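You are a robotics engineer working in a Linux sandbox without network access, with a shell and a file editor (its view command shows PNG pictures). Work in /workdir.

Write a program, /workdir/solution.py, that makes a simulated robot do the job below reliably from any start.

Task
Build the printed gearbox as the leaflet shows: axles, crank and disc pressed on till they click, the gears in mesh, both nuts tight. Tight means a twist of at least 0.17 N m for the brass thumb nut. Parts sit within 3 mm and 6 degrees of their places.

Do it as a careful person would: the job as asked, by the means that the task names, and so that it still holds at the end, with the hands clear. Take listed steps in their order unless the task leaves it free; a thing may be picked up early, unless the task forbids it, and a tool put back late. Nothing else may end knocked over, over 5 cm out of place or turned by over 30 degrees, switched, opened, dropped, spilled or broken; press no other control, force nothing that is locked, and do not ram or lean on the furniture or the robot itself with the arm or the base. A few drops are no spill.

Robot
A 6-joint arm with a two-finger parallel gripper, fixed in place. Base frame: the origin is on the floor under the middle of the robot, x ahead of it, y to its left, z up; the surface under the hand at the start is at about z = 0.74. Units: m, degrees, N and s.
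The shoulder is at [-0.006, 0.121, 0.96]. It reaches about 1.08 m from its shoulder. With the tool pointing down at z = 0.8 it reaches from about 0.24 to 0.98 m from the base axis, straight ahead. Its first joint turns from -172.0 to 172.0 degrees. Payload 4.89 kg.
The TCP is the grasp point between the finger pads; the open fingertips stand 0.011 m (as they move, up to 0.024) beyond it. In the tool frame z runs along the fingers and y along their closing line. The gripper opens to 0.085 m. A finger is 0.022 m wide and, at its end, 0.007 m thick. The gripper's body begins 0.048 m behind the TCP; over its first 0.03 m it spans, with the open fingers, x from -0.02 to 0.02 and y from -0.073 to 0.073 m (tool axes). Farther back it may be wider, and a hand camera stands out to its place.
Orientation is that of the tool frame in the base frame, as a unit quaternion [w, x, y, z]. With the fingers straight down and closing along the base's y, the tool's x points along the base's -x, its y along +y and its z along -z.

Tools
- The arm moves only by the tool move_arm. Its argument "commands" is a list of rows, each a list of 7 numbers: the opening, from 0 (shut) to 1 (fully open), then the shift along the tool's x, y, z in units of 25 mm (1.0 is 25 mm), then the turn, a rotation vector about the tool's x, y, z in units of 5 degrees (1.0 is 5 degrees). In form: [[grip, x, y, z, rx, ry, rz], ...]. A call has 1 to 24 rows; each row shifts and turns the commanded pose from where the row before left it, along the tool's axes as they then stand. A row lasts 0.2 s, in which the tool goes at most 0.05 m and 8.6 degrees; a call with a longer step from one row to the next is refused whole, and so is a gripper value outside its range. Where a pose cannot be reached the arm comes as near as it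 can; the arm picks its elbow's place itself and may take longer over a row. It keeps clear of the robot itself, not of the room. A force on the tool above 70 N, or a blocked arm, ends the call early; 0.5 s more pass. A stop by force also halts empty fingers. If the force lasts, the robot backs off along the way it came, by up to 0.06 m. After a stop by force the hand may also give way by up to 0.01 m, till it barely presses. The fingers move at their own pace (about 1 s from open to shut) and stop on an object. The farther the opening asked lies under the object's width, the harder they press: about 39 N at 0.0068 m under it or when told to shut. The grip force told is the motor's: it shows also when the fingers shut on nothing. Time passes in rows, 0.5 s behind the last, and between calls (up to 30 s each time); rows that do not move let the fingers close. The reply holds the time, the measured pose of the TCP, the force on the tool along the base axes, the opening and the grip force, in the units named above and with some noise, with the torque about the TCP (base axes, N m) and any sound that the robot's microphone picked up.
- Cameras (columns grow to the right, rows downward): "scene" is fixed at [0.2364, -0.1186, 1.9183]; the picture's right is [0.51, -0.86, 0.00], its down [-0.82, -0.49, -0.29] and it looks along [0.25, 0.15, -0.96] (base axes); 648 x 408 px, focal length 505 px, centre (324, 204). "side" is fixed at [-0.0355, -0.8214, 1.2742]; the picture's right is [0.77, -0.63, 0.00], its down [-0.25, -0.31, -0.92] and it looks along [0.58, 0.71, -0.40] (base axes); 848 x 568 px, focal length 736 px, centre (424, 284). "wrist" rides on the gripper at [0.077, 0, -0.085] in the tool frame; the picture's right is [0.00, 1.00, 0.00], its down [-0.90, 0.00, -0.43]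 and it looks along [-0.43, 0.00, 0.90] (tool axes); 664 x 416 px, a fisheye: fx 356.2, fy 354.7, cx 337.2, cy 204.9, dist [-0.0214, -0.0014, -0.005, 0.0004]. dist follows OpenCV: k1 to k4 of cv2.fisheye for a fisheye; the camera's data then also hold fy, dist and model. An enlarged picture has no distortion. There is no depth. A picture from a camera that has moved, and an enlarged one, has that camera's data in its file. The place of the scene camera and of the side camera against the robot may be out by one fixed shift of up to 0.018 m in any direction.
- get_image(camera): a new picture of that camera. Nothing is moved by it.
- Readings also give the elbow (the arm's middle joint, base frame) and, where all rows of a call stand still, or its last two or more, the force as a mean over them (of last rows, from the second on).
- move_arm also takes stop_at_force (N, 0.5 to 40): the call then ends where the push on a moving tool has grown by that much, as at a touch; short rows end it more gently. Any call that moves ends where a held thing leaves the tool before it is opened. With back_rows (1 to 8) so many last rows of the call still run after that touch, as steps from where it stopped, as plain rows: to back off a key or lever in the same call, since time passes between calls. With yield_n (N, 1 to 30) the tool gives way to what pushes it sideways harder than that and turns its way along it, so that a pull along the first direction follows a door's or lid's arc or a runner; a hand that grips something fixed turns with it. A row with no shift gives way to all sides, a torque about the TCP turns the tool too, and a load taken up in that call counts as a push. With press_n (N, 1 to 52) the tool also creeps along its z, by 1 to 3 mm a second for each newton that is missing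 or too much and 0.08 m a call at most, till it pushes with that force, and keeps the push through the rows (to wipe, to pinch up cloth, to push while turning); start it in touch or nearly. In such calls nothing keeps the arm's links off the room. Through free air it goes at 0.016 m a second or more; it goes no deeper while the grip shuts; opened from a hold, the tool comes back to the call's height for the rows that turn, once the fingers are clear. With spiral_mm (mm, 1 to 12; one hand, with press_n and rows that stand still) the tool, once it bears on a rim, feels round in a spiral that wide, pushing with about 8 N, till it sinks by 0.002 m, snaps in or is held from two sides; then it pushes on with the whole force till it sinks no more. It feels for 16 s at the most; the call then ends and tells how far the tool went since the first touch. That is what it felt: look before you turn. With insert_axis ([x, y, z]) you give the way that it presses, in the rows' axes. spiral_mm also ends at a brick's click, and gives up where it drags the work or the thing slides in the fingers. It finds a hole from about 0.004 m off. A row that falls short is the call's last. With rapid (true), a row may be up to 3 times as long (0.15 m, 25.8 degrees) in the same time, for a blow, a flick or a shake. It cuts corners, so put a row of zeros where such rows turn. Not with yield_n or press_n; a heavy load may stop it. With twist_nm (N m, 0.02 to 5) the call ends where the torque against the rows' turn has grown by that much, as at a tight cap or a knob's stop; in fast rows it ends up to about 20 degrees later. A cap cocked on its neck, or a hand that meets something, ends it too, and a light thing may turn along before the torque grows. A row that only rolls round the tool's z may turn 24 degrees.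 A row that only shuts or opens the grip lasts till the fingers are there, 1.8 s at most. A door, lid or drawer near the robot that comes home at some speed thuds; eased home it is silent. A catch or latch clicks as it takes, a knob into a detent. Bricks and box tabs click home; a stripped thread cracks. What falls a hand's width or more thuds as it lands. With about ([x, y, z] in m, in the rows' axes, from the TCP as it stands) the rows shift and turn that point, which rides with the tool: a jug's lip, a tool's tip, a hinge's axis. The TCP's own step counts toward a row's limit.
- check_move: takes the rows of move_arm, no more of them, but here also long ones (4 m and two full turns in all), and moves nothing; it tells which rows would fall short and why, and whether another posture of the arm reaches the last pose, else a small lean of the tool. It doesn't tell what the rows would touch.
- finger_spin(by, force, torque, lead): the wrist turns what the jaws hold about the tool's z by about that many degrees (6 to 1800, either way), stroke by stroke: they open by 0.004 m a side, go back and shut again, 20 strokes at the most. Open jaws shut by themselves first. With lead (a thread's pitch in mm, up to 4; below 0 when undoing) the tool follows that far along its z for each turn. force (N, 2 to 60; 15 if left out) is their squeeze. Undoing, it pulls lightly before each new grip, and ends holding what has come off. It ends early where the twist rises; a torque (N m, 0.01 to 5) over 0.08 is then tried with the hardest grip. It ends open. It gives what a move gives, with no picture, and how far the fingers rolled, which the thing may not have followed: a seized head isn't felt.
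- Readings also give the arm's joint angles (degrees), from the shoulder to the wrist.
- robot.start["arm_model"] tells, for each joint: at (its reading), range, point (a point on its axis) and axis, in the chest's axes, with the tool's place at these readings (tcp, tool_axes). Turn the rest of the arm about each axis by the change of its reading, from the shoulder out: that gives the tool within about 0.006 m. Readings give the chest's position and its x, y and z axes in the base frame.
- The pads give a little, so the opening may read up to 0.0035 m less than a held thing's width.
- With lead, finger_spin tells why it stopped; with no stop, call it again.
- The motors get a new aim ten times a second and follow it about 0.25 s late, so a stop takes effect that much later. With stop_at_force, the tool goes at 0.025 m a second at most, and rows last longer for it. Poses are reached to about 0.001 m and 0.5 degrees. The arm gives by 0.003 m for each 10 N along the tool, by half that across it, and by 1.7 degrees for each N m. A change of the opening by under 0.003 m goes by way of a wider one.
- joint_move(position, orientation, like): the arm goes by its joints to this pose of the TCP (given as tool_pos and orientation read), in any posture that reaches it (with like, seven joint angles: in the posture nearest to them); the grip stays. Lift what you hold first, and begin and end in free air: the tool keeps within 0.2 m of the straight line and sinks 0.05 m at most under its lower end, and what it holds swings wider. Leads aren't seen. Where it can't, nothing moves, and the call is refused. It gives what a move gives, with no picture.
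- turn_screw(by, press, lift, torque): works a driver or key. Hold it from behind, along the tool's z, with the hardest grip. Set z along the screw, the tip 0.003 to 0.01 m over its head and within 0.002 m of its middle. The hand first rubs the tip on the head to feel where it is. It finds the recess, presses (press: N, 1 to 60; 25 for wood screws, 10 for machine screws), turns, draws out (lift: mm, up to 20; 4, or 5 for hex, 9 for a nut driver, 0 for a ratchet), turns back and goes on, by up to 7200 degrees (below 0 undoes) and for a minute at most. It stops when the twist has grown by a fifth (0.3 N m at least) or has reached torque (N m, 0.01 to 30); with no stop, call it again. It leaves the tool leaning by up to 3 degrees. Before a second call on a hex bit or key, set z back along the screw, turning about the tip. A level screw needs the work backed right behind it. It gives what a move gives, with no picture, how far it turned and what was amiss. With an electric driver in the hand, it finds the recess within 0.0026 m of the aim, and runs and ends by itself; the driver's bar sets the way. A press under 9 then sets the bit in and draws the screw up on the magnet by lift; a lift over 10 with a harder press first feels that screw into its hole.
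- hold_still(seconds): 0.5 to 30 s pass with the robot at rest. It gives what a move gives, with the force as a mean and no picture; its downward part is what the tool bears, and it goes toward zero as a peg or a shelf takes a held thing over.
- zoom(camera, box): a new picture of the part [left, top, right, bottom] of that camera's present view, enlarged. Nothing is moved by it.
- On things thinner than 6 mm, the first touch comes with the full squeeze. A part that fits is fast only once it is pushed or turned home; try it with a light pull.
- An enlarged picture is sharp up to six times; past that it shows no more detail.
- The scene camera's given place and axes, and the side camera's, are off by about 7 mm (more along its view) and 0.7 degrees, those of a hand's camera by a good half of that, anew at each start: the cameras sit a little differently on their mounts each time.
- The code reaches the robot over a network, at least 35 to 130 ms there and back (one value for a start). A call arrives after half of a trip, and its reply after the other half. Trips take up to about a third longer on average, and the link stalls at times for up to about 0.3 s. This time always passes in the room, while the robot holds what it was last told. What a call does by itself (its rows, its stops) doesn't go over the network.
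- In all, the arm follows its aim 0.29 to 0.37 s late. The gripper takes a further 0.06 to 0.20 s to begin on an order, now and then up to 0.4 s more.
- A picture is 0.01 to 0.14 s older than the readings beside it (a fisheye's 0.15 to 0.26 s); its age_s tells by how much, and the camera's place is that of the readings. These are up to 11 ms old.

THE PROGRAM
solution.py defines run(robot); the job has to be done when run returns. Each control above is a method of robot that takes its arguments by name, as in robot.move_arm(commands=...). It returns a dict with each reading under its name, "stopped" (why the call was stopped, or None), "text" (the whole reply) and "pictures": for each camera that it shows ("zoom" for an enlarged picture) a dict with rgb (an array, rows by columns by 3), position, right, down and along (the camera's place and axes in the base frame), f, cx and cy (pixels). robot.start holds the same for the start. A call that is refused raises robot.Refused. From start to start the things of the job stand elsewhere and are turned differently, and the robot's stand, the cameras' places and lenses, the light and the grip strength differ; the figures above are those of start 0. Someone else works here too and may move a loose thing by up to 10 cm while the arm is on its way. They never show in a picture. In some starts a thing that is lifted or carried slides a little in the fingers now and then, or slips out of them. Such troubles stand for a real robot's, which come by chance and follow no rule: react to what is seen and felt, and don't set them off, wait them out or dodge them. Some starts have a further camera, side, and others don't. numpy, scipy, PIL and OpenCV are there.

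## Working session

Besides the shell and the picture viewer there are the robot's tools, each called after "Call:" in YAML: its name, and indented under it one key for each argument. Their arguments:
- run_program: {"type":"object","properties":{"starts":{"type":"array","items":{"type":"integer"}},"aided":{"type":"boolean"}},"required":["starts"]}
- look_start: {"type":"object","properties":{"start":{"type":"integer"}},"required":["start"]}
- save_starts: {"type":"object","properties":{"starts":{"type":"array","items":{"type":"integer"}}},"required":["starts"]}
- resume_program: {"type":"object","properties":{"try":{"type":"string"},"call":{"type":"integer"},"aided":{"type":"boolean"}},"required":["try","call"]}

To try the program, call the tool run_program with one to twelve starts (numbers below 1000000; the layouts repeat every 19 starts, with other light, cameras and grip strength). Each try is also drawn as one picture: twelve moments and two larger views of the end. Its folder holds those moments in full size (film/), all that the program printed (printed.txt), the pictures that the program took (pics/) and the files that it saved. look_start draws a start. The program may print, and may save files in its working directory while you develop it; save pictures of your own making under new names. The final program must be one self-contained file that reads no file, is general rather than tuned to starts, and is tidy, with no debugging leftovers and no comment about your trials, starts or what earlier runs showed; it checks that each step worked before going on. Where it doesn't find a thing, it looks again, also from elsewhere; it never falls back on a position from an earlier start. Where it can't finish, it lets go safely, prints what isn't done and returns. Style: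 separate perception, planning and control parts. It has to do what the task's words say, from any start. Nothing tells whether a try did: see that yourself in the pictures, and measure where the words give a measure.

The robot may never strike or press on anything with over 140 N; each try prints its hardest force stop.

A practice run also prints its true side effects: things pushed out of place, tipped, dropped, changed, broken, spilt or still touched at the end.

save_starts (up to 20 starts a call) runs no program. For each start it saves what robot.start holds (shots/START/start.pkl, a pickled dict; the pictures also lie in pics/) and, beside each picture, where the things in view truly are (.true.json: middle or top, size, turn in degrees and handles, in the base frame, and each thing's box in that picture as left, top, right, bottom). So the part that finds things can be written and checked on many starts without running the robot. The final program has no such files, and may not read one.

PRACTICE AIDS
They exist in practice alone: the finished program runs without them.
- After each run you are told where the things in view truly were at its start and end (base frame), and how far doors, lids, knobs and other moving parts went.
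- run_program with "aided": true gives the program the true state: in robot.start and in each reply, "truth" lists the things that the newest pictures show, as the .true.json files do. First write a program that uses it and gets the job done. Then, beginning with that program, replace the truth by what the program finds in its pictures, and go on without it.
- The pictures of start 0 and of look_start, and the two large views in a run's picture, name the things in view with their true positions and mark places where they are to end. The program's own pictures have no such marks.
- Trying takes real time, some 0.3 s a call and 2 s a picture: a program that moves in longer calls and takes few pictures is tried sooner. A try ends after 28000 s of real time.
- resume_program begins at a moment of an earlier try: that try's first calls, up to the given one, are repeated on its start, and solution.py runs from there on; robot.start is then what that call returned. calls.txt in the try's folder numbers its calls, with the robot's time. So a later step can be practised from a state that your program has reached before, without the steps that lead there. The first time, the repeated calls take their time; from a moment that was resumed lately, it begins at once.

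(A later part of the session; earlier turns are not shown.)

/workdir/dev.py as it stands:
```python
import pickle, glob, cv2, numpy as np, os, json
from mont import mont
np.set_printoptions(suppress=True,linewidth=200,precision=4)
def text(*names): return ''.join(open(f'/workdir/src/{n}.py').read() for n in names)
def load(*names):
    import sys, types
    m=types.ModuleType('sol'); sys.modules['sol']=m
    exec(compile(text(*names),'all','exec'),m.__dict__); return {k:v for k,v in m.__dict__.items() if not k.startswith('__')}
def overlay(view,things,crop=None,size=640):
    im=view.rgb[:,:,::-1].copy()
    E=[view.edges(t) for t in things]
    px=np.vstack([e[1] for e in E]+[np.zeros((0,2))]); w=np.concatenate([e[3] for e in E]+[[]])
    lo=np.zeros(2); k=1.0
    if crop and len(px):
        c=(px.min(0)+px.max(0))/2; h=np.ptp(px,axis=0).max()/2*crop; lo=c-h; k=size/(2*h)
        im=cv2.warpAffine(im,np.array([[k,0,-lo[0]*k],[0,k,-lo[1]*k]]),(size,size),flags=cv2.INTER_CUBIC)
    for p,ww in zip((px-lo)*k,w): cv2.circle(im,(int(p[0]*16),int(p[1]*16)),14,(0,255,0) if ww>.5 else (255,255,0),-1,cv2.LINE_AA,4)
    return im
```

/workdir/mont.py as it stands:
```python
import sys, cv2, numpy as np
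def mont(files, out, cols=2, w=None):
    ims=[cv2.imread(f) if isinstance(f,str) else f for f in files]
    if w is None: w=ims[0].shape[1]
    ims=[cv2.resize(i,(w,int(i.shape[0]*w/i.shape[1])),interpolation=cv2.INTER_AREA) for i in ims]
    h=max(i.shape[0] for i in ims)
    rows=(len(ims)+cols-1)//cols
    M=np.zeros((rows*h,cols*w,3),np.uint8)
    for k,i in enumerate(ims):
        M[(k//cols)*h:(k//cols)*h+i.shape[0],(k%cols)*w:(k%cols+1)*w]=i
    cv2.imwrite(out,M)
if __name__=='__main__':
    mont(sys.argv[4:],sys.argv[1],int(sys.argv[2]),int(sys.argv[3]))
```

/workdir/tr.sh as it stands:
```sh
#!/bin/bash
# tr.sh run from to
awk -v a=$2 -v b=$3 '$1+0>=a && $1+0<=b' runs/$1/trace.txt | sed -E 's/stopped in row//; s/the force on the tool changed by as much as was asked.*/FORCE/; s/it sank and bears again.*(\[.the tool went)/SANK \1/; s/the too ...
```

View /workdir/start0/pics/000_side.png

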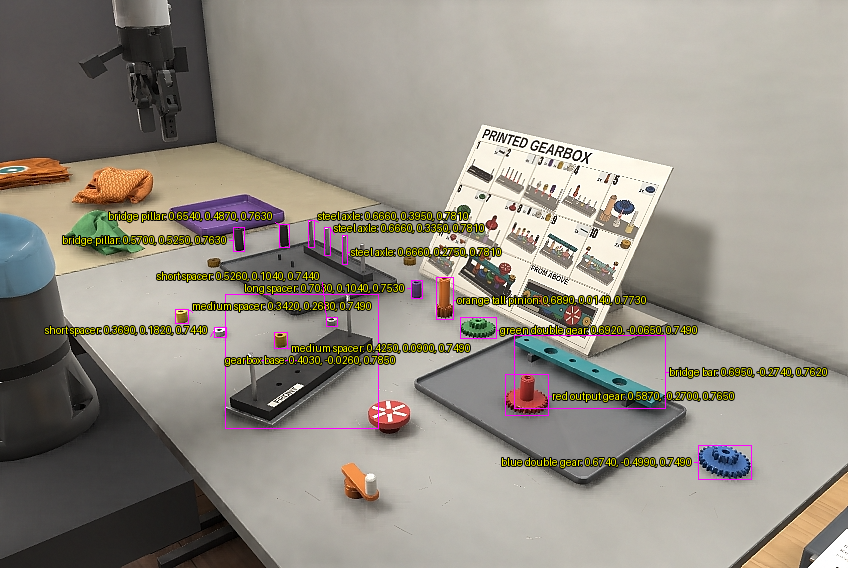

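```bash
cd /workdir && ls runs runs/014_start4 runs/014_start4/film; cat t30.py t25.py t32.py sv.py; nproc; free -g
```

```text
runs:
002_start0
003_start0
004_start0
004_start1
004_start4
005_start0
005_start1
005_start4
006_start0
007_start0
008_start0
009_start0
010_start0
010_start1
010_start2
010_start3
010_start4
010_start5
010_start6
010_start7
010_start8
010_start9
011_start10
011_start11
011_start12
011_start13
011_start14
011_start15
011_start16
011_start17
011_start18
012_start0
012_start2
012_start3
012_start4
014_start1
014_start2
014_start3
014_start4
014_start6
014_start7
014_start8
014_start9

runs/014_start4:
calls.txt
film
film.png
log.pkl
pics
printed.txt
solution.py
trace.txt

runs/014_start4/film:
00_0s.png
01_47s.png
02_133s.png
03_193s.png
04_270s.png
05_431s.png
06_598s.png
07_1023s.png
08_1227s.png
09_1606s.png
10_2114s.png
11_2372s.png
from t25 import *
for k in map(int,sys.argv[1:]):
    V,B=setup(k); B.loose=[Thing(MODELS[n],p,m) for n,p,m in pickle.load(open(f'v/parts{k}.pkl','rb')) if m>.45]
    K=Kinematics(pickle.load(open(f'shots/{k}/start.pkl','rb'))); P=Planner(K,B); out=[]; T0=time.time()
    cur=frame((.45,.2,1.0),axes=hand_axes(0))
    def go(p,gap,load=None,without=None):
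        global cur
        sp=P.space(without=without); r=sp.route(cur,p,gap,load)
        if r is None:
            for q in (cur,p): print('   ',q[:3,3],round(heading(q[:3,1])-90),round(180-tilt(q)),round(sp.room(q,gap,load),4),round(K.posture(q).stretch,3),round(K.posture(q).roll))
        cur=p
        return '' if r is not None else ' NOROUTE'
    for st in STEPS:
        part=max((p for p in B.loose if p.model is st.model),key=lambda p:p.match); t0=time.time(); txt=''
        for rep in range(3):
            sp=P.space(); vp=next(sp.viewpoints(part.middle,.2,heading(part.middle-K.origin),20,[t for t in sp.things if t is not part]),None)
            if vp is None: txt+=' NOVIEW'
            else:
                d=length(apply(vp,CAMERA_ON_TOOL[:3,3])-part.middle); txt+=go(vp,WIDEST)+(f' d{d:.2f}' if d>.21 else '')
            g=P.grip(part,st)
            if g is None: txt+=' NOGRIP'; break
            held=part.at(inverse(g.pose)@part.pose); pitch=180-tilt(g.pose)
            txt+=go(shifted(g.pose,UP*(part.cloud[:,2].max()+.008-lowest(g.pose,g.width))),g.opening)
            room=P.space(without=part).room(g.pose,g.opening,above=B.support(part.middle)[2]+MM)
            h=HOLDS[st.model][0]; dz=fingertip(g.width)-held.position[2]+h.level*MM
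            if pitch>1 or room<.005 or abs(held.position[0])>.001 or g.opening-g.width<.01 or abs(dz)>.001: txt+=f' [p{pitch:.0f} x{held.position[0]*1000:.0f} dz{-dz*1000:.0f} r{room*1000:.0f} s{(g.opening-g.width)*1000:.0f}]'
            B.loose.remove(part); cur=shifted(g.pose,UP*.03)
            if g.direct: break
            pk=P.parking(held,g.width,part.middle)
            if pk is None: txt+=' NOPARK'; break
            txt+=' park%.0f,%.1f'%(setting(held,g.width)[1],setting(held,g.width)[0])+go(shifted(pk,UP*.02),g.width,held); part=resting(st.model,0,0,B.support(apply(pk,held.middle))); part.match=1; B.loose.append(part); cur=shifted(pk,UP*.06)
        if g is not None and g.direct:
            s=P.seating(held,g.width,st); tw=wrap(heading(s[:3,1])-90-B.base.yaw,180); txt+=go(shifted(s,UP*(HOVER-st.seat*MM)),g.width,held)
            if abs(tw)>8: txt+=f' turn{tw:.0f}'
        B.fitted.append(Thing(st.model,frame(st.place)))
        if time.time()-t0>5: txt+=f' {time.time()-t0:.0f}s'
        if txt: out.append(st.model.name.split()[0]+txt)
    print(k,f'{time.time()-T0:.0f}s','; '.join(out),flush=True)
from sv import *
C=pickle.load(open('cal010.pkl','rb')); F=pickle.load(open('fix010.pkl','rb'))
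NM={'short spacer':SHORT,'medium spacer':MEDIUM,'long spacer':LONG,'orange tall pinion':PINION,'blue double gear':BLUE,'green double gear':GREEN,'red output gear':RED,'bridge bar':BAR,'bridge pillar':PILLAR,'steel axle':AXLE}
NEED={AXLE:4,SHORT:2,MEDIUM:2,PILLAR:2,NUT:2}
def setup(k):
    V=[mk(e,C[k][0]) for e in logof(k)['log'] if e['tag']=='survey']
    B=Bench(F[k][0]); B.base=Thing(BASE,C[k][1]); B.leaflet=Thing(LEAFLET,F[k][1]); B.trays=[Thing(m,p) for m,p in zip((AXLE_TRAY,BAR_TRAY),F[k][2])]
    for v in V: v.blockers+=B.fixed
    return V,B
if __name__=='__main__':
  for k in map(int,sys.argv[1:]):
    V,B=setup(k); t0=time.time(); P=B.find_parts(V,{m:NEED.get(m,1) for m in PARTS}); T=truth(k); txt=[]
    for m in PARTS:
        L=[p for p in P if p.model is m]; n=NEED.get(m,1); s=[]
        for i,p in enumerate(L):
            d=[length(p.middle[:2]-t['centre'][:2]) for t in T if NM.get(t['name']) is m]
            s.append(('| ' if i==n else '')+f"{p.match*100:.0f}"+('t%d'%tilt(p.pose) if tilt(p.pose)>5 else '')+('!' if d and min(d)>.004 and m is not AXLE else ''))
        txt.append(m.name.split()[0][:4]+' '+' '.join(s)+(' MISSING' if len(L)<n else ''))
    print(k,round(time.time()-t0),'s',', '.join(txt),flush=True)
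    pickle.dump([(p.model.name,p.pose,p.match) for p in P],open(f'v/parts{k}.pkl','wb'))
from t25 import *
def setupk(k,xy):
    V,B=setup(k); B.loose=[Thing(MODELS[n],p,m) for n,p,m in pickle.load(open(f'v/parts{k}.pkl','rb')) if m>.45]
    K=Kinematics(pickle.load(open(f'shots/{k}/start.pkl','rb')))
    return B,K,Planner(K,B),min(B.loose,key=lambda p:length(p.middle[:2]-xy))
if __name__=='__main__':
  for k,xy,st in ((7,(.861,-.143),8),(16,(.877,.309),4)):
    B,K,P,part=setupk(k,xy); B.fitted=[Thing(s.model,frame(s.place)) for s in STEPS[:st]]; g=P.grip(part,STEPS[st]); sp=P.space()
    for dz in (0,.02,.04,.06,.08,.1,.15):
        p=shifted(g.pose,UP*dz); po=K.posture(p); print(k,dz,round(sp.room(p,g.opening),4),round(po.stretch,3),(length(sp.points[:,None]-po.wrist).min(0)-.07).round(3))
  B,K,P,part=setupk(5,(.967,-.393)); sp=P.space(without=part)
  for pitch in (-60,-50,-40,-32,-24,24,32,40,50,60):
    row=[]
    for yaw in range(-180,180,15):
        ax=hand_axes(yaw,pitch); p=frame(part.middle-ax[:,2]*.018,axes=ax); p=shifted(p,UP*max(0,B.table+.0012-lowest(p,.018)))
        if P.reaches(p,.029): row.append(f'{yaw}:{sp.room(p,.025,above=B.table+MM)*1000:.0f}')
    print(pitch,*row)
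from dev import *
import sys,time
G=load(*[os.path.basename(f)[:-3] for f in sorted(glob.glob('/workdir/src/[a-e]*.py'))]); globals().update(G)
MODELS={m.name:m for m in G.values() if isinstance(m,Model)}
def logof(k): return pickle.load(open(glob.glob(f'/workdir/runs/01[01]_start{k}/log.pkl')[0],'rb'))
def mk(e,mount=np.eye(4)):
    S=e['stated']; v=View(dict(rgb=e['rgb'],right=S[:3,0],down=S[:3,1],along=S[:3,2],position=S[:3,3],f=e['focal'][0],fy=e['focal'][1],cx=e['centre'][0]+.5,cy=e['centre'][1]+.5,dist=e.get('dist')),mount)
    v.blockers=[Thing(hand_model(round(e['gap']/MM)),S@inverse(CAMERA_ON_TOOL))]; return v
def truth(k):
    T={}
    for g in glob.glob(f'/workdir/shots/{k}/pics/*.true.json'):
        d=json.load(open(g)); d=d if isinstance(d,list) else d.get('things',d)
        for t in d: T[(t['name'],tuple(t['centre']))]=t
    return list(T.values())
2
               total        used        free      shared  buff/cache   available
Mem:               3           0           3           0           0           3
Swap:              0           0           0
```

View /workdir/runs/014_start4/film.png

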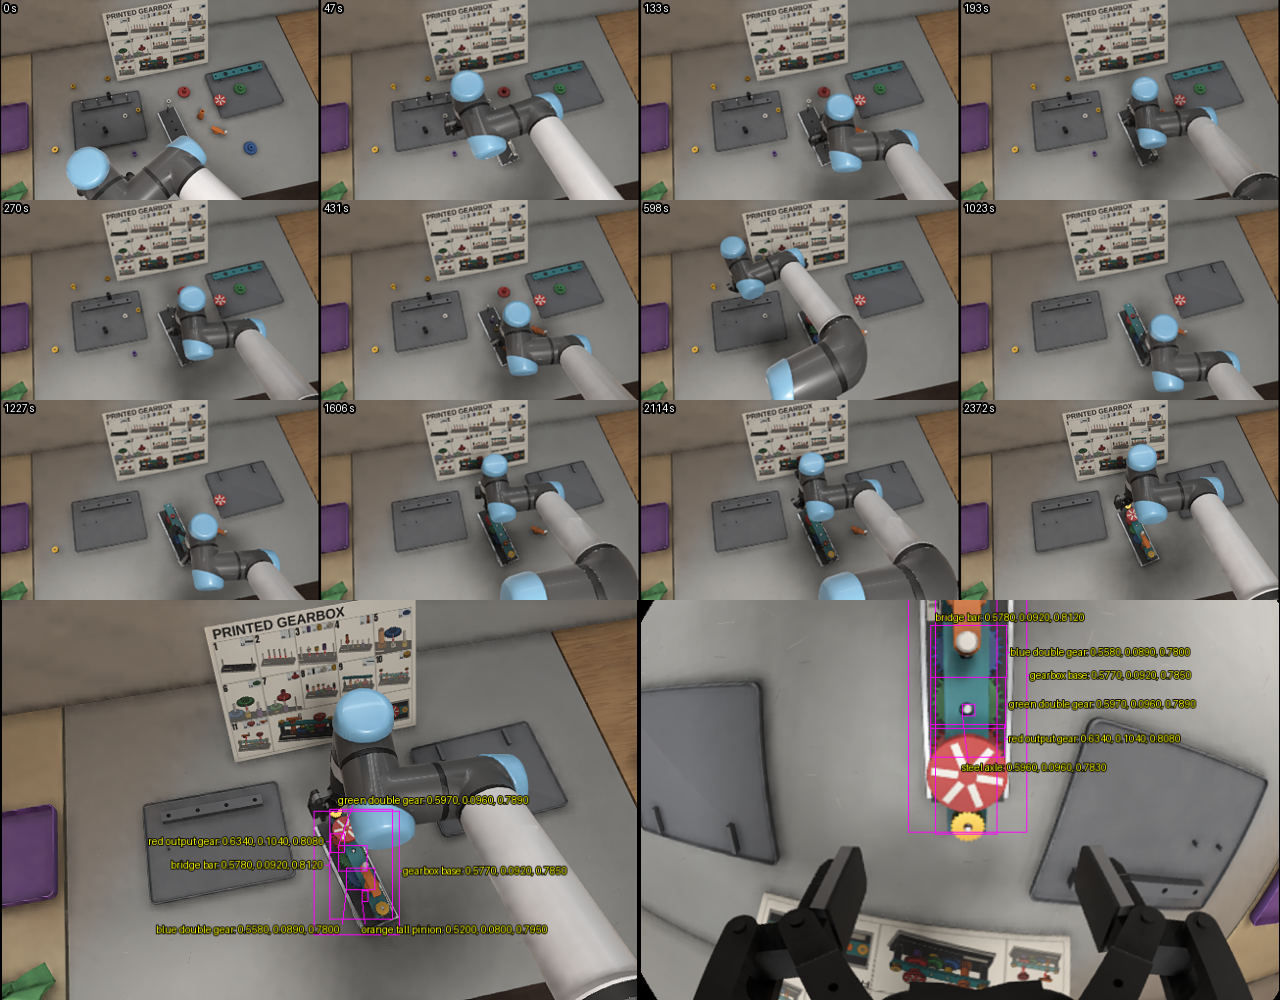

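```bash
cd /workdir && cat runs/014_start4/printed.txt | head -30; cat runs/014_start6/printed.txt | head; ls runs/014_start4/pics | head -5; du -sh runs/014_start4/*; df -h /workdir | tail -1
```

```text
296 the medium spacer at x = 19 mm: the medium spacer is no longer there
1739 the thumb nut at x = 104 mm: it did not come tight
2229 the thumb nut at x = 104 mm: it did not come tight
2372 The gearbox is built.
554 the output gear at x = 58 mm: the output gear is no longer there
1321 The gearbox is built.
000_scene.json
000_scene.png
000_side.json
000_side.png
000_wrist.json
12K	runs/014_start4/calls.txt
2.7M	runs/014_start4/film
1.4M	runs/014_start4/film.png
16M	runs/014_start4/log.pkl
69M	runs/014_start4/pics
4.0K	runs/014_start4/printed.txt
96K	runs/014_start4/solution.py
72K	runs/014_start4/trace.txt
/dev/vda        252G  3.5G   78G   5% /
```

```bash
cd /workdir && ./tr.sh 014_start4 990 1760 330 | grep -v pic | head -60; grep -h -B3 -A3 "left the tool" runs/014_start*/trace.txt | cut -c1-260
```

```text
 1022.6 spin<tighten [476.8 69.8 842. ] F [-0.2, 0.1, 0.4] Mz -0.03 gap 0.0375 0.0 ['fingers rolled: 658.0', 'strokes: 9'] 
 1092.9 spin<tighten [475.6 69.5 841.3] F [0.0, 0.4, -0.1] Mz -0.02 gap 0.0375 0.0 ['fingers rolled: 931.0', 'strokes: 7'] 
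 1154.1 spin<tighten [476.7 69.8 841.5] F [0.5, -0.6, -0.5] Mz 0.02 gap 0.0375 0.1 ['fingers rolled: 410.0', 'strokes: 7'] 
 1226.5 spin<tighten [476.6 69.9 841.2] F [0.3, 0.2, 0.2] Mz 0.02 gap 0.0375 0.0 ['fingers rolled: 687.0', 'strokes: 7'] the twist at the wrist rose to the torque asked for
 1228.0 set_fingers<tighten [476.6 69.9 841.3] F [0.3, 0.0, 0.4] Mz 0.02 gap 0.0247 21.7 
 1228.9 tighten<fasten [476.6 69.9 841.2] F [0.0, -0.3, 0.2] Mz -0.05 gap 0.0248 21.3 2: the torque grew by the amount asked; the commanded pose is now the measured one
 1230.4 set_fingers<let_go [476.6 69.9 841.2] F [1.1, 0.5, -0.6] Mz -0.01 gap 0.0349 0.1 
 1231.9 rise<let_go [475.9 69.9 877. ] F [-0.3, -0.1, 0.0] Mz -0.01 gap 0.0349 0.1 
 1233.7 set_fingers<rise [475.9 69.9 877. ] F [0.4, 0.5, 0.2] Mz -0.01 gap 0.085 0.0 
 1233.7 base True base [578.2 90.8 738.8] yaw 11.6 tilt 0.0 m 0.81
 1233.7 on pin thumb nut [-0. 0.1 -0.7] yaw 0.0 m 0.72
 1233.7 ===== 17 the thumb nut at x = 104 mm
 1239.9 travel<close_up [625.4 555.5 860. ] F [0.5, 0.7, 0.3] Mz 0.0 gap 0.085 0.0 
 1241.8 travel<close_up [620. 579.4 848.4] F [0.9, 0.0, 0.1] Mz -0.04 gap 0.085 0.0 
 1241.8 fit thumb nut [615.1 574. 738.8] yaw 0.0 tilt 0.0 m 0.82
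 1241.8 grip 0s pitch 0 yaw 30 held [ 0. 0. 25.7] w 0.025 o 0.039 direct True
 1244.2 set_fingers<grasp [619.9 579.5 848.4] F [-0.4, 0.1, -0.4] Mz 0.02 gap 0.0382 0.1 
 1246.5 travel<grasp [614. 573.4 782.8] F [0.7, -0.2, 0.2] Mz -0.01 gap 0.0382 0.1 
 1246.5 refit thumb nut [614.9 574. 738.8] yaw 0.0 tilt 0.0 m 0.79 moved [-0.2 -0. 0. ]
 1248.3 grasp<fetch [615.2 573.5 764.5] F [0.1, 0.4, 0.0] Mz 0.05 gap 0.0382 0.0 
 1249.8 set_fingers<grasp [615.2 573.5 764.7] F [-0.7, 0.3, 0.0] Mz 0.01 gap 0.0245 21.7 
 1249.8 refit thumb nut [615. 573.7 738.8] yaw 0.0 tilt 0.0 m 0.80 moved [-0.1 0. 0. ]
 1251.6 lift<fetch [615.8 573.6 794.5] held@[134.2 465.5 7.9] F [-0.3, 0.7, -0.6] Mz 0.02 gap 0.0245 22.0 
 1256.5 travel<line_up [678.6 111. 864.9] held@[102.7 -0.4 78.3] F [-0.3, 0.8, 0.3] Mz -0.03 gap 0.0245 21.5 
 1256.5 in hand thumb nut moved [ 0. -0.1 0. ] tilt 0.0 m 0.68 (was 0.80)
 1256.5 base True base [578.1 90.6 738.8] yaw 11.5 tilt 0.0 m 0.61
 1258.1 sink<line_up [679.9 111.9 862.8] held@[104.3 0.5 76.2] F [0.2, -0.4, -1.0] Mz 0.01 gap 0.0245 22.3 
 1259.6 sink<line_up [679.9 111.7 859. ] held@[104.2 0.3 72.4] F [-0.1, 0.3, -0.6] Mz 0.01 gap 0.0245 21.4 
 1261.5 lower [679.3 111.5 846.6] held@[103.6 0.2 60. ] F [-0.4, -0.3, 0.9] Mz 0.0 gap 0.0245 21.7 7: FORCE
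 1262.6 ease<fasten [679.3 111.5 846.6] held@[103.6 0.2 60. ] F [0.1, -0.1, 0.0] Mz 0.01 gap 0.0245 21.2 
 1325.6 spin<tighten [680.3 112. 844.2] F [0.3, -0.1, -0.1] Mz -0.01 gap 0.0374 0.2 ['fingers rolled: 1060.0', 'strokes: 7'] 
 1386.8 spin<tighten [679.9 111.8 843. ] F [0.0, 0.0, 0.6] Mz -0.01 gap 0.0374 0.1 ['fingers rolled: 900.0', 'strokes: 6'] 
 1458.5 spin<tighten [680.3 112.5 843.1] F [-0.3, -0.6, -0.1] Mz 0.02 gap 0.0374 0.1 ['fingers rolled: 542.0', 'strokes: 8'] 
 1528.6 spin<tighten [680.7 112.2 842.4] F [0.3, 0.8, -0.4] Mz 0.01 gap 0.0374 0.0 ['fingers rolled: 961.0', 'strokes: 7'] 
 1605.9 spin<tighten [680. 113.1 842.6] F [0.1, 0.9, -0.2] Mz 0.0 gap 0.0374 0.0 ['fingers rolled: 532.0', 'strokes: 8'] 
 1676.2 spin<tighten [679.8 111.4 842.6] F [0.5, 0.3, -0.3] Mz -0.01 gap 0.0374 0.0 ['fingers rolled: 961.0', 'strokes: 7'] 
 1738.7 spin<tighten [679.5 112.8 842.2] F [-0.2, 0.4, 0.0] Mz -0.02 gap 0.0374 0.0 ['fingers rolled: 475.0', 'strokes: 7'] 
 1738.7 !! the thumb nut at x = 104 mm: it did not come tight
 1740.0 rise<withdraw [679.3 112.5 863.1] F [-0.8, 1.0, 0.2] Mz -0.03 gap 0.0374 0.0 
 1741.7 set_fingers<rise [679.6 113.7 862.9] F [-0.3, 0.2, 0.9] Mz -0.02 gap 0.085 0.3 
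 1741.7 base True base [577.7 91.6 738.8] yaw 11.9 tilt 0.0 m 0.76
 1741.7 on pin thumb nut [-0.1 -0.1 -1.2] yaw 0.0 m 0.82
 1741.7 grip 5s pitch 0 yaw -3 held [ 0. 0. 30.2] w 0.025 o 0.039 direct True
 1748.9 set_fingers<grasp [679.6 113.7 862.9] F [0.1, 0.1, -0.3] Mz 0.0 gap 0.0391 0.0 
 1752.0 travel<grasp [679.5 113.2 856.9] F [-0.2, 0.1, -0.7] Mz 0.01 gap 0.0391 0.1 
 1752.0 refit thumb nut [679.8 112.9 813.6] yaw 11.9 tilt 0.0 m 0.63 moved [ 0.2 -0.1 0. ]
 1753.6 grasp<bring [679.7 114.5 844.5] F [-0.8, 1.6, -0.2] Mz 0.01 gap 0.0391 0.0 
 1755.3 set_fingers<grasp [679.8 112.9 843.9] F [-0.1, -2.6, 0.2] Mz 0.03 gap 0.0248 22.0 
 1755.3 refit thumb nut [679.8 112.9 813.6] yaw 11.9 tilt 0.0 m 0.69 moved [-0. 0. 0.]
 1756.7 lower [679.8 112.8 843.9] held@[104.5 -0.4 53.1] F [0.1, -0.7, 0.3] Mz -0.09 gap 0.0248 21.9 3: FORCE
 1757.8 ease<fasten [679.8 112.8 843.9] held@[104.5 -0.4 53.1] F [1.1, 0.9, 0.2] Mz -0.07 gap 0.0248 21.9 
  676.3    lower<carry_out [612.9  -4.5 833. ] held@[25.5  2.   5.5] F [0.4, 0.3, 7.4] Mz 0.02 gap 0.0077 41.6 ['the tool went since the first touch: [0.001, -0.0029, -0.0014]'] 
  677.6    lower<carry_out [613.4  -5.4 832.8] held@[26.7  2.3  5.3] F [-0.1, -1.2, 1.1] Mz 0.03 gap 0.0077 41.7  stopped in row 4: the force on the tool changed by as much as was asked; the commanded pose now lies on the row's line, as far alo
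  677.6 !! the axle at x = 19 mm: it stuck 19 mm above its place
  679.9    rise<withdraw [612.5  -3.4 906.4] held@[24.6  1.3 78.9] F [-0.2, -0.4, 0.4] Mz 0.01 gap 0.0001 32.3  stopped in row 6: the held thing left the tool; the commanded pose is now the measured one
  682.3    travel<line_up [610.9   2.5 907.6] held@[18.7 -0.2 80.1] F [0.6, -0.3, -0.3] Mz 0.01 gap 0.0001 32.1  
  682.3 !! the axle at x = 19 mm: the axle slipped out of the fingers
  683.4    rise<withdraw [610.9   2.5 907.7]  F [-0.4, 0.1, 0.0] Mz 0.0 gap 0.0001 32.6  
--
  324.1  base True base [501.9  51.6 738.7] yaw 62.3 tilt 0.0 m 0.91
  326.4    sink<line_up [529.2 102.9 842.2] held@[58.9 -0.6 14. ] F [0.2, 0.8, 1.7] Mz 0.02 gap 0.0 30.6  
  326.4 !! the axle at x = 58 mm: the axle slipped out of the fingers
  327.4    rise<withdraw [528.7 102.9 848.1]  F [0.6, -0.5, 0.4] Mz -0.02 gap 0.0 33.2  stopped in row 3: the held thing left the tool; the commanded pose is now the measured one
  329.7    set_fingers<rise [528.8 102.9 847.8]  F [-0.4, -0.3, 0.0] Mz 0.02 gap 0.0847 0.1  
  332.9    travel<scan [521.2 101.6 995.6]  F [-0.1, 0.5, -0.3] Mz -0.03 gap 0.0847 0.0  
  332.9    pic 49 scan<scan_around
```

```bash
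cd /workdir && timeout 500 python t32.py; for k in 1 2 3 4 6 7 8 9; do grep -h "grasp<fetch" runs/014_start$k/trace.txt | awk '{for(i=1;i<=NF;i++) if($i=="gap") print $(i+2)}' | sort -n | tail -1; done
```

```text
7 0 0.0023 0.87 [0.025 0.084 0.149]
7 0.02 0.0148 0.872 [0.032 0.094 0.169]
7 0.04 0.0133 0.875 [0.041 0.104 0.187]
7 0.06 0.0089 0.879 [0.052 0.114 0.195]
7 0.08 0.0086 0.883 [0.065 0.124 0.203]
7 0.1 0.0086 0.888 [0.079 0.134 0.212]
7 0.15 0.0155 0.903 [0.12  0.166 0.235]
16 0 0.0023 0.937 [0.021 0.079 0.047]
16 0.02 0.0111 0.938 [0.027 0.088 0.057]
16 0.04 0.011 0.941 [0.035 0.098 0.067]
16 0.06 0.0109 0.944 [0.045 0.107 0.077]
16 0.08 0.0109 0.948 [0.057 0.117 0.088]
16 0.1 0.0109 0.952 [0.072 0.127 0.099]
16 0.15 0.0145 0.965 [0.112 0.158 0.134]
-60 -75:-10 -60:-15 -45:-15 -30:-30 -15:-8 0:-15 15:-19 30:-19
-50 -75:-10 -60:-14 -45:-13 -30:-20 -15:-14 0:-19 15:-18 30:-19
-40 -75:-6 -60:-9 -45:-7 -30:-18 -15:-18 0:-17 15:-17 30:-20
-32 -60:-9 -45:-7 -30:-12 -15:-20 0:-20 15:-17
-24 -45:-7 -30:-16 -15:-18 0:-19
24 -180:-19 135:-7 165:-18
32 -180:-20 -165:-17 120:-7 135:-7 165:-20
40 -180:-17 -165:-17 -150:-19 105:-3 120:-7 135:-7 165:-18
50 -180:-18 -165:-17 -150:-21 105:-3 120:-14 135:-12 165:-17
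60 -180:-19 -165:-15 -150:-28 105:-18 120:-19 165:-18
0.1
0.1
0.1
0.2
0.2
0.0
0.2
0.1
```

```bash
cd /workdir && grep -h " fit " runs/014_start*/trace.txt runs/012_start*/trace.txt | sed -E 's/^ *[0-9.]+ +fit //; s/\[.*\] yaw [-0-9.]+//' | awk '{m=$NF; $NF=""; a[$0]=a[$0]" "m} END{for(k in a) print k, a[k]}' | sort
```

```text
axle tilt 0.0 m   0.86 0.79 0.81 0.89 0.40 0.29 0.00 0.75 0.78 0.77 0.78 0.83 0.84 0.81 0.82 0.44 0.32 0.16 0.83 0.87 0.78 0.77 0.88 0.87 0.89 0.89 0.75 0.70 0.82 0.85 0.84 0.82 0.00 0.73 0.75 0.69 0.67 0.07 0.06 0.77 0.82 0.79 0.81 0.78 0.86 0.84 0.80 0.81 0.77 0.82
axle tilt 90.0 m   0.53 0.55 0.52 0.61 0.50 0.43 0.67 0.80 0.75 0.78 0.72 0.78 0.75 0.79 0.70 0.72 0.76 0.83 0.43 0.51 0.61 0.66 0.60 0.65 0.62 0.61 0.63 0.67 0.75 0.74 0.59 0.56 0.76 0.71 0.20 0.04 0.62 0.66 0.81 0.70 0.80 0.74 0.63 0.64
blue gear tilt 0.0 m   0.80 0.71 0.75 0.75
bridge bar tilt 0.0 m   0.99 0.98 0.98
crank tilt 0.0 m   0.81 0.77 0.72
disc tilt 0.0 m   0.94 0.94
green gear tilt 0.0 m   0.73 0.84 0.78 0.72
long spacer tilt 0.0 m   0.87 0.89 0.90 0.88
medium spacer tilt 0.0 m   0.88 0.00 0.88 0.87 0.88 0.90 0.90 0.90 0.90 0.88
output gear tilt 0.0 m   0.95 0.96 0.00 0.97 0.97 0.95
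pillar tilt 0.0 m   0.87 0.90 0.94 0.92 0.89 0.92 0.90
pinion tilt 0.0 m   0.84 0.87 0.84 0.82 0.88
short spacer tilt 0.0 m   0.88 0.89 0.89 0.89 0.89 0.87 0.88
thumb nut tilt 0.0 m   0.77 0.82 0.75 0.73 0.74 0.74
thumb nut tilt 90.0 m   0.02
```

```bash
cd /workdir && grep -h " on pin " runs/014_start*/trace.txt runs/012_start*/trace.txt | sed -E 's/^ *[0-9.]+ +on pin //; s/ \[ *[-0-9.]+ +[-0-9.]+ +([-0-9.]+) *\] yaw [-0-9.]+ m / |\1:/' | awk -F'|' '{a[$1]=a[$1]" "$2} END{for(k in a) print k, a[k]}' | sort; cat show.py t33.py dev.py
```

```text
axle   0.6:0.65 1.2:0.65 -2.:0.10 1.5:0.01 -2.:0.05 -2.:0.06 1.5:0.01 -2.2:0.06 0.2:0.48 7.8:0.00 -0.6:0.01 -0.6:0.01 8.5:0.00 -2.:0.01 1.1:0.78 1.6:0.75 1.5:0.79 -2.4:0.20 -1.7:0.08 -1.4:0.00 -0.6:0.00 -2.3:0.08 -0.6:0.00 11.6:0.65 11.6:0.68 14.5:0.16 9.4:0.10 13.9:0.16 13.9:0.18 9.3:0.16 13.7:0.23 0.6:0.82 -0.9:0.75 10.7:0.54 10.6:0.53 -0.7:0.85 -0.5:0.87 -0.7:0.92 -0.7:0.88 -0.2:0.84 -0.4:0.89 -0.3:0.87 -0.4:0.86 12.8:0.34 8.9:0.38 -1.9:0.23 -1.7:0.23 13.:0.45 0.5:0.20 -1.3:0.11 -0.6:0.05 1.5:0.03 1.5:0.03 -2.:0.06 -1.3:0.06 0.1:0.73 -2.:0.06 -2.:0.05 -2.:0.03 -2.:0.04 -2.:0.06 -2.:0.02 0.5:0.61 0.1:0.80 0.5:0.88 0.3:0.83 0.:0.89 -0.2:0.83 0.2:0.94 -0.2:0.90 -0.3:0.78 -0.6:0.75 -0.4:0.75 -0.4:0.81 -0.6:0.84
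blue gear   -0.4:0.64 -0.9:0.62 0.4:0.73 -0.8:0.65
bridge bar   0.2:0.96 0.3:0.96 -0.3:0.91
crank   2.4:0.73 1.2:0.75
disc   0.7:0.71 0.9:0.86
green gear   -0.:0.70 0.4:0.75 -0.4:0.68 -0.1:0.66
long spacer   -0.6:0.87 0.3:0.82 -0.7:0.83 -0.6:0.82
medium spacer   -0.8:0.70 0.3:0.86 0.9:0.82 0.7:0.83 -0.6:0.77 -0.4:0.82 -0.6:0.85
output gear   -0.1:0.91 0.4:0.86 -0.:0.91 0.2:0.89
pillar   -0.4:0.80 -0.2:0.83 -0.6:0.64 0.2:0.85 -0.4:0.76 -1.3:0.87
pinion   -1.2:0.85 -0.9:0.85 -0.5:0.82 -0.5:0.84
short spacer   -0.6:0.77 -0.8:0.67 -0.6:0.69 -0.3:0.69 -0.1:0.73 -0.8:0.62 -0.6:0.74
thumb nut   -0.7:0.72 -1.2:0.82 -1.4:0.78 -1.7:0.64 -0.1:0.67 -0.4:0.70 -0.1:0.61 -4.:0.25 0.9:0.20 2.8:0.12
from sv import *
def LOG(r): return pickle.load(open(glob.glob(f'/workdir/runs/{r}/log.pkl')[0],'rb'))
def mk2(e):
    e=dict(e,rgb=cv2.imdecode(e['jpg'],1)); return mk(e,e['mount'])
if __name__=='__main__':
    ims=[]
    for r,ns in zip(sys.argv[2::2],sys.argv[3::2]):
        L=LOG(r)['pics']
        for n in ns.split(','):
            e=L[int(n.rstrip('r'))]; v=mk2(e); v.blockers+=[Thing(MODELS[a],p) for a,p in e['blockers'] if a not in [t[0] for t in e['things']]]
            im=overlay(v,[] if n.endswith('r') else [Thing(MODELS[t[0]],t[1]) for t in e['things']]); cv2.putText(im,f"{r[-7:]} {n} {e['tag']}",(5,22),0,.7,(0,255,255),2); ims.append(im)
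    mont(ims[:12],'v/a.png',int(sys.argv[1]),1560//int(sys.argv[1]))
from show import *
def inhand(e,size=520,half=.03):
    """picture re-projected on the tool's plane, centred on the held part"""
    v=mk2(e); tool=v.stated@inverse(CAMERA_ON_TOOL); return v,tool
def warp(v,tool,c,half=.028,size=390):
    eye=apply(inverse(tool),v.eye); d=(c-eye)/length(c-eye); r=np.array([0,1.,0]); dn=np.cross(d,r)
    g=np.linspace(-half,half,size); P=c+g[None,:,None]*r+g[:,None,None]*dn
    return v.sample(v.rgb,v.project(apply(tool,P)))[:,:,::-1].copy()
if __name__=='__main__':
    ims=[]
    for r,ns in zip(sys.argv[1::2],sys.argv[2::2]):
        L=LOG(r)['pics']; ns=list(map(int,ns.split(',')))
        for a,b in zip(ns[::2],ns[1::2]):
            h=Thing(MODELS[L[b]['held'][0]],L[b]['held'][1]); c=h.middle
            W=[warp(*inhand(L[n]),c,max(.025,min(h.model.height*.6,.05))) for n in (a,b)]
            ims+=[W[0],W[1],np.dstack([W[0][...,1],W[0][...,1],W[1][...,1]])]
    mont(ims,'v/a.png',6 if len(ims)>3 else 3,260 if len(ims)>3 else 520)
import pickle, glob, cv2, numpy as np, os, json
from mont import mont
np.set_printoptions(suppress=True,linewidth=200,precision=4)
def text(*names): return ''.join(open(f'/workdir/src/{n}.py').read() for n in names)
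def load(*names):
    import sys, types
    m=types.ModuleType('sol'); sys.modules['sol']=m
    exec(compile(text(*names),'all','exec'),m.__dict__); return {k:v for k,v in m.__dict__.items() if not k.startswith('__')}
def overlay(view,things,crop=None,size=640):
    im=view.rgb[:,:,::-1].copy()
    E=[view.edges(t) for t in things]
    px=np.vstack([e[1] for e in E]+[np.zeros((0,2))]); w=np.concatenate([e[3] for e in E]+[[]])
    lo=np.zeros(2); k=1.0
    if crop and len(px):
        c=(px.min(0)+px.max(0))/2; h=np.ptp(px,axis=0).max()/2*crop; lo=c-h; k=size/(2*h)
        im=cv2.warpAffine(im,np.array([[k,0,-lo[0]*k],[0,k,-lo[1]*k]]),(size,size),flags=cv2.INTER_CUBIC)
    for p,ww in zip((px-lo)*k,w): cv2.circle(im,(int(p[0]*16),int(p[1]*16)),14,(0,255,0) if ww>.5 else (255,255,0),-1,cv2.LINE_AA,4)
    return im
```

```bash
cd /workdir && ./tr.sh 014_start4 2285 2372 220 | grep -v pic | head -70; ./tr.sh 014_start6 1240 1321 220 | grep -E "lower|fasten|on pin"
```

```text
 2286.5 spin<tighten [680.3 112.9 844.1] F [-1.8, -0.2, 0.5] Mz -0.01 gap 0.0378 0.1 ['fingers rolled: 256.0', 'strokes: 5'] the twist at the wrist rose to the torque asked for
 2288.4 set_fingers<tighten [680.3 112.8 844.2] F [0.6, -0.9, 0.4] Mz 0.05 gap 0.0245 21.6 
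 2289.3 tighten<fasten [680.2 112.8 844.2] F [-1.0, 0.1, 0.0] Mz -0.04 gap 0.0248 21.4 2: the torque grew by the amount asked; the commanded pose is now the measured one
 2290.8 set_fingers<let_go [680.2 112.8 844.2] F [0.1, -0.7, -0.4] Mz 0.01 gap 0.0348 0.1 
 2292.3 rise<let_go [679.8 112.3 876.1] F [0.5, -0.2, 0.3] Mz 0.0 gap 0.0348 0.1 
 2293.9 set_fingers<rise [679.8 112.3 876.1] F [-0.7, -0.2, -0.1] Mz -0.01 gap 0.085 0.0 
 2293.9 base True base [577.9 91.1 738.8] yaw 11.9 tilt 0.0 m 0.85
 2293.9 on pin thumb nut [ 0. 0. -1.7] yaw 0.0 m 0.64
 2293.9 ===== 18 the crank at x = -58 mm
 2296.9 travel<close_up [575. -71.3 861.4] F [-0.1, 0.2, -0.5] Mz 0.02 gap 0.085 0.1 
 2296.9 fit crank [566.3 -69. 738.8] yaw -127.3 tilt 0.0 m 0.81
 2296.9 grip 0s pitch 0 yaw 53 held [ 0. 0. 25.6] w 0.026 o 0.040 direct True
 2299.4 set_fingers<grasp [575.1 -71.2 861.5] F [0.2, -0.3, -0.1] Mz -0.02 gap 0.041 0.0 
 2303.3 travel<grasp [565.1 -70.2 812.5] F [-0.1, 0.6, 0.0] Mz 0.0 gap 0.041 0.0 
 2303.3 refit crank [566.4 -69.1 738.8] yaw -126.9 tilt 0.0 m 0.89 moved [ 0.2 -0.1 0. ]
 2306.4 grasp<fetch [565.7 -69.1 764.5] F [-0.6, 0.1, 0.8] Mz -0.01 gap 0.041 0.1 
 2307.9 set_fingers<grasp [565.6 -69. 764.5] F [-1.1, 0.1, -0.4] Mz -0.02 gap 0.0266 21.9 
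 2307.9 refit crank [565.6 -68.9 738.8] yaw -126.5 tilt 0.0 m 0.87 moved [-0.2 -0.3 0. ]
 2309.7 lift<fetch [566.1 -69.3 794.3] held@[ -44.5 -154.6 7.6] F [0.0, -0.1, -0.7] Mz -0.04 gap 0.0266 21.7 
 2315.5 travel<line_up [535.9 45.1 873.8] held@[-50.4 -36.3 87.1] F [-0.1, -0.1, 0.3] Mz -0.04 gap 0.0266 21.4 
 2318.6 travel<line_up [520.1 79.6 866.1] held@[-58.9 0.7 79.4] F [-0.6, -0.4, -0.1] Mz 0.02 gap 0.0266 22.1 
 2318.6 in hand crank moved [ 0.1 0. -0. ] tilt 0.0 m 0.82 (was 0.87)
 2318.6 base True base [577.9 91.4 738.8] yaw 11.8 tilt 0.0 m 0.88
 2320.4 sink<line_up [521.2 79.5 859.2] held@[-57.9 -0.1 72.5] F [-0.6, -0.3, -0.6] Mz -0.01 gap 0.0266 22.1 
 2321.6 sink<line_up [520.9 79.4 856. ] held@[-58.2 -0.1 69.3] F [0.1, -0.3, -0.3] Mz -0.03 gap 0.0266 21.8 
 2324.1 lower [521.1 79.3 842.3] held@[-58. -0.3 55.6] F [-0.5, -0.6, 0.1] Mz -0.03 gap 0.0266 21.6 ['heard: snap'] 9: FORCE
 2325.6 fasten [521.6 79.2 842.1] held@[-57.5 -0.5 55.4] F [-2.4, 0.4, 9.8] Mz 0.02 gap 0.0266 21.9 
 2326.7 ease<fasten [521. 79.3 842.1] held@[-58.1 -0.3 55.4] F [0.2, -0.5, 2.5] Mz 0.04 gap 0.0266 21.9 
 2328.2 set_fingers<let_go [521.1 79.3 841.3] F [0.0, -0.6, 0.5] Mz -0.01 gap 0.0361 0.0 
 2330.0 rise<let_go [521. 79.6 904.3] F [1.2, -0.2, -0.1] Mz 0.0 gap 0.0361 0.0 
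 2331.9 set_fingers<rise [521. 79.6 904.2] F [-0.4, 0.2, 0.2] Mz -0.03 gap 0.0848 0.1 
 2331.9 base True base [577.9 91.2 738.8] yaw 11.8 tilt 0.0 m 0.85
 2331.9 on pin crank [ 0.1 -0. 2.4] yaw -0.0 m 0.73
 2331.9 ===== 19 the disc at x = 58 mm
 2338.2 travel<close_up [ 697. -117.8 860.3] F [-0.3, -0.7, 0.2] Mz 0.01 gap 0.0848 0.0 
 2339.1 travel<close_up [ 696.1 -117.7 859.4] F [0.5, -1.1, 0.4] Mz 0.02 gap 0.0848 0.0 
 2339.1 fit disc [ 686.7 -116.5 744.8] yaw 0.0 tilt 0.0 m 0.94
 2339.1 grip 0s pitch 0 yaw -30 held [ 0. 0. 32.4] w 0.052 o 0.066 direct True
 2341.2 set_fingers<grasp [ 696.1 -117.7 859.4] F [0.3, 0.2, -0.7] Mz 0.0 gap 0.0656 0.0 
 2344.1 travel<grasp [ 688.3 -116.7 796.7] F [0.3, 0.8, 0.2] Mz 0.01 gap 0.0662 0.1 
 2344.1 refit disc [ 686.8 -116.5 744.8] yaw 0.0 tilt 0.0 m 0.67 moved [ 0.1 -0. 0. ]
 2346.0 grasp<fetch [ 686.4 -115.5 776.7] F [-0.7, -0.3, -0.4] Mz -0.01 gap 0.0659 0.1 
 2347.4 set_fingers<grasp [ 686.4 -115.6 777. ] F [0.2, -1.1, 0.2] Mz -0.03 gap 0.0513 22.0 
 2347.4 refit disc [ 687.8 -116.3 744.8] yaw 0.0 tilt 0.0 m 0.53 moved [ 0.7 -0.4 0. ]
 2349.4 lift<fetch [ 685.5 -115.2 806.3] held@[ 64.5 -225.1 13.3] F [-0.2, -0.7, -0.5] Mz 0.01 gap 0.0513 21.4 
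 2353.3 travel<line_up [633. 102.9 870.2] held@[58.1 -0. 77.2] F [-0.2, 0.7, 0.8] Mz 0.01 gap 0.0513 21.8 
 2353.3 in hand disc moved [-0. -0. 0.] tilt 0.4 m 0.47 (was 0.53)
 2353.3 base True base [578.4 91.6 738.8] yaw 11.9 tilt 0.0 m 0.69
 2354.8 sink<line_up [634.3 102.7 864.9] held@[58.8 -0.9 71.9] F [-0.3, -0.4, -0.9] Mz -0.01 gap 0.0513 22.0 
 2356.1 sink<line_up [634.7 103.7 863.4] held@[59.3 0.3 70.4] F [0.4, 0.4, -0.6] Mz 0.01 gap 0.0513 20.9 
 2357.4 sink<line_up [633.5 104. 866.5] held@[58.2 0.8 73.5] F [0.2, 1.2, 0.1] Mz 0.01 gap 0.0513 21.5 
 2358.7 sink<line_up [633.8 103.7 862.9] held@[58.5 0.2 69.9] F [-0.5, -0.4, -0.2] Mz -0.01 gap 0.0513 21.6 
 2361.1 lower [633.3 103. 848.9] held@[57.9 -0.4 55.9] F [0.1, -0.6, 0.2] Mz 0.01 gap 0.0513 21.8 ['heard: snap'] 9: FORCE
 2362.6 fasten [634. 103. 848.8] held@[58.6 -0.6 55.8] F [-2.7, 0.0, 9.9] Mz 0.01 gap 0.0513 21.8 
 2363.7 ease<fasten [634. 103.1 848.8] held@[58.6 -0.5 55.8] F [-1.0, -0.8, 3.4] Mz 0.01 gap 0.0513 21.6 
 2365.1 set_fingers<let_go [633.4 103. 846.8] F [-0.1, -1.1, 0.0] Mz -0.04 gap 0.062 0.1 
 2366.6 rise<let_go [633.7 102.8 880.6] F [0.2, -0.4, 0.1] Mz 0.04 gap 0.062 0.0 
 2368.1 set_fingers<rise [633.7 102.7 880.5] F [-0.1, -0.7, 1.5] Mz 0.0 gap 0.0849 0.1 
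 2368.1 base True base [577.3 91.5 738.8] yaw 11.9 tilt 0.0 m 0.64
 2368.1 on pin disc [ 0.2 -0.3 0.7] yaw 0.0 m 0.71
 2370.5 rise<finish [633.5 103.9 947.4] F [0.4, 0.1, -0.2] Mz 0.0 gap 0.0849 0.1 
 2371.6 set_fingers<rise [633.5 103.9 947.3] F [-0.2, 0.3, 0.6] Mz 0.0 gap 0.0849 0.1 
 2371.6 !! The gearbox is built.
 1277.3 lower [696.6 249. 841.6] held@[-58.1 -0. 55.8] F [0.2, 0.3, 1.5] Mz 0.01 gap 0.0267 24.3 ['heard: snap'] 9: FORCE
 1278.8 fasten [697.1 249.1 841.6] held@[-57.5 -0.1 55.8] F [-2.6, -0.9, 12.5] Mz 0.01 gap 0.0267 23.5 
 1279.9 ease<fasten [697. 249.5 841.6] held@[-57.5 0.2 55.8] F [0.2, 0.1, 6.4] Mz 0.03 gap 0.0267 23.6 
 1285.5 on pin crank [-0. 0. 1.2] yaw -0.1 m 0.75
 1309.9 lower [804.1 293.4 848.9] held@[58.3 0.2 55.9] F [-0.4, 0.1, 0.7] Mz -0.03 gap 0.0519 24.0 ['heard: snap'] 9: FORCE
 1311.4 fasten [804.6 293.6 848.7] held@[58.8 0.2 55.7] F [-2.4, 0.4, 11.6] Mz 0.01 gap 0.0519 23.3 
 1312.5 ease<fasten [804.4 293.4 848.8] held@[58.7 0.1 55.9] F [-0.2, 0.7, 5.8] Mz -0.02 gap 0.0519 23.6 
 1317.5 on pin disc [ 0.2 -0.2 0.9] yaw 0.0 m 0.86
```

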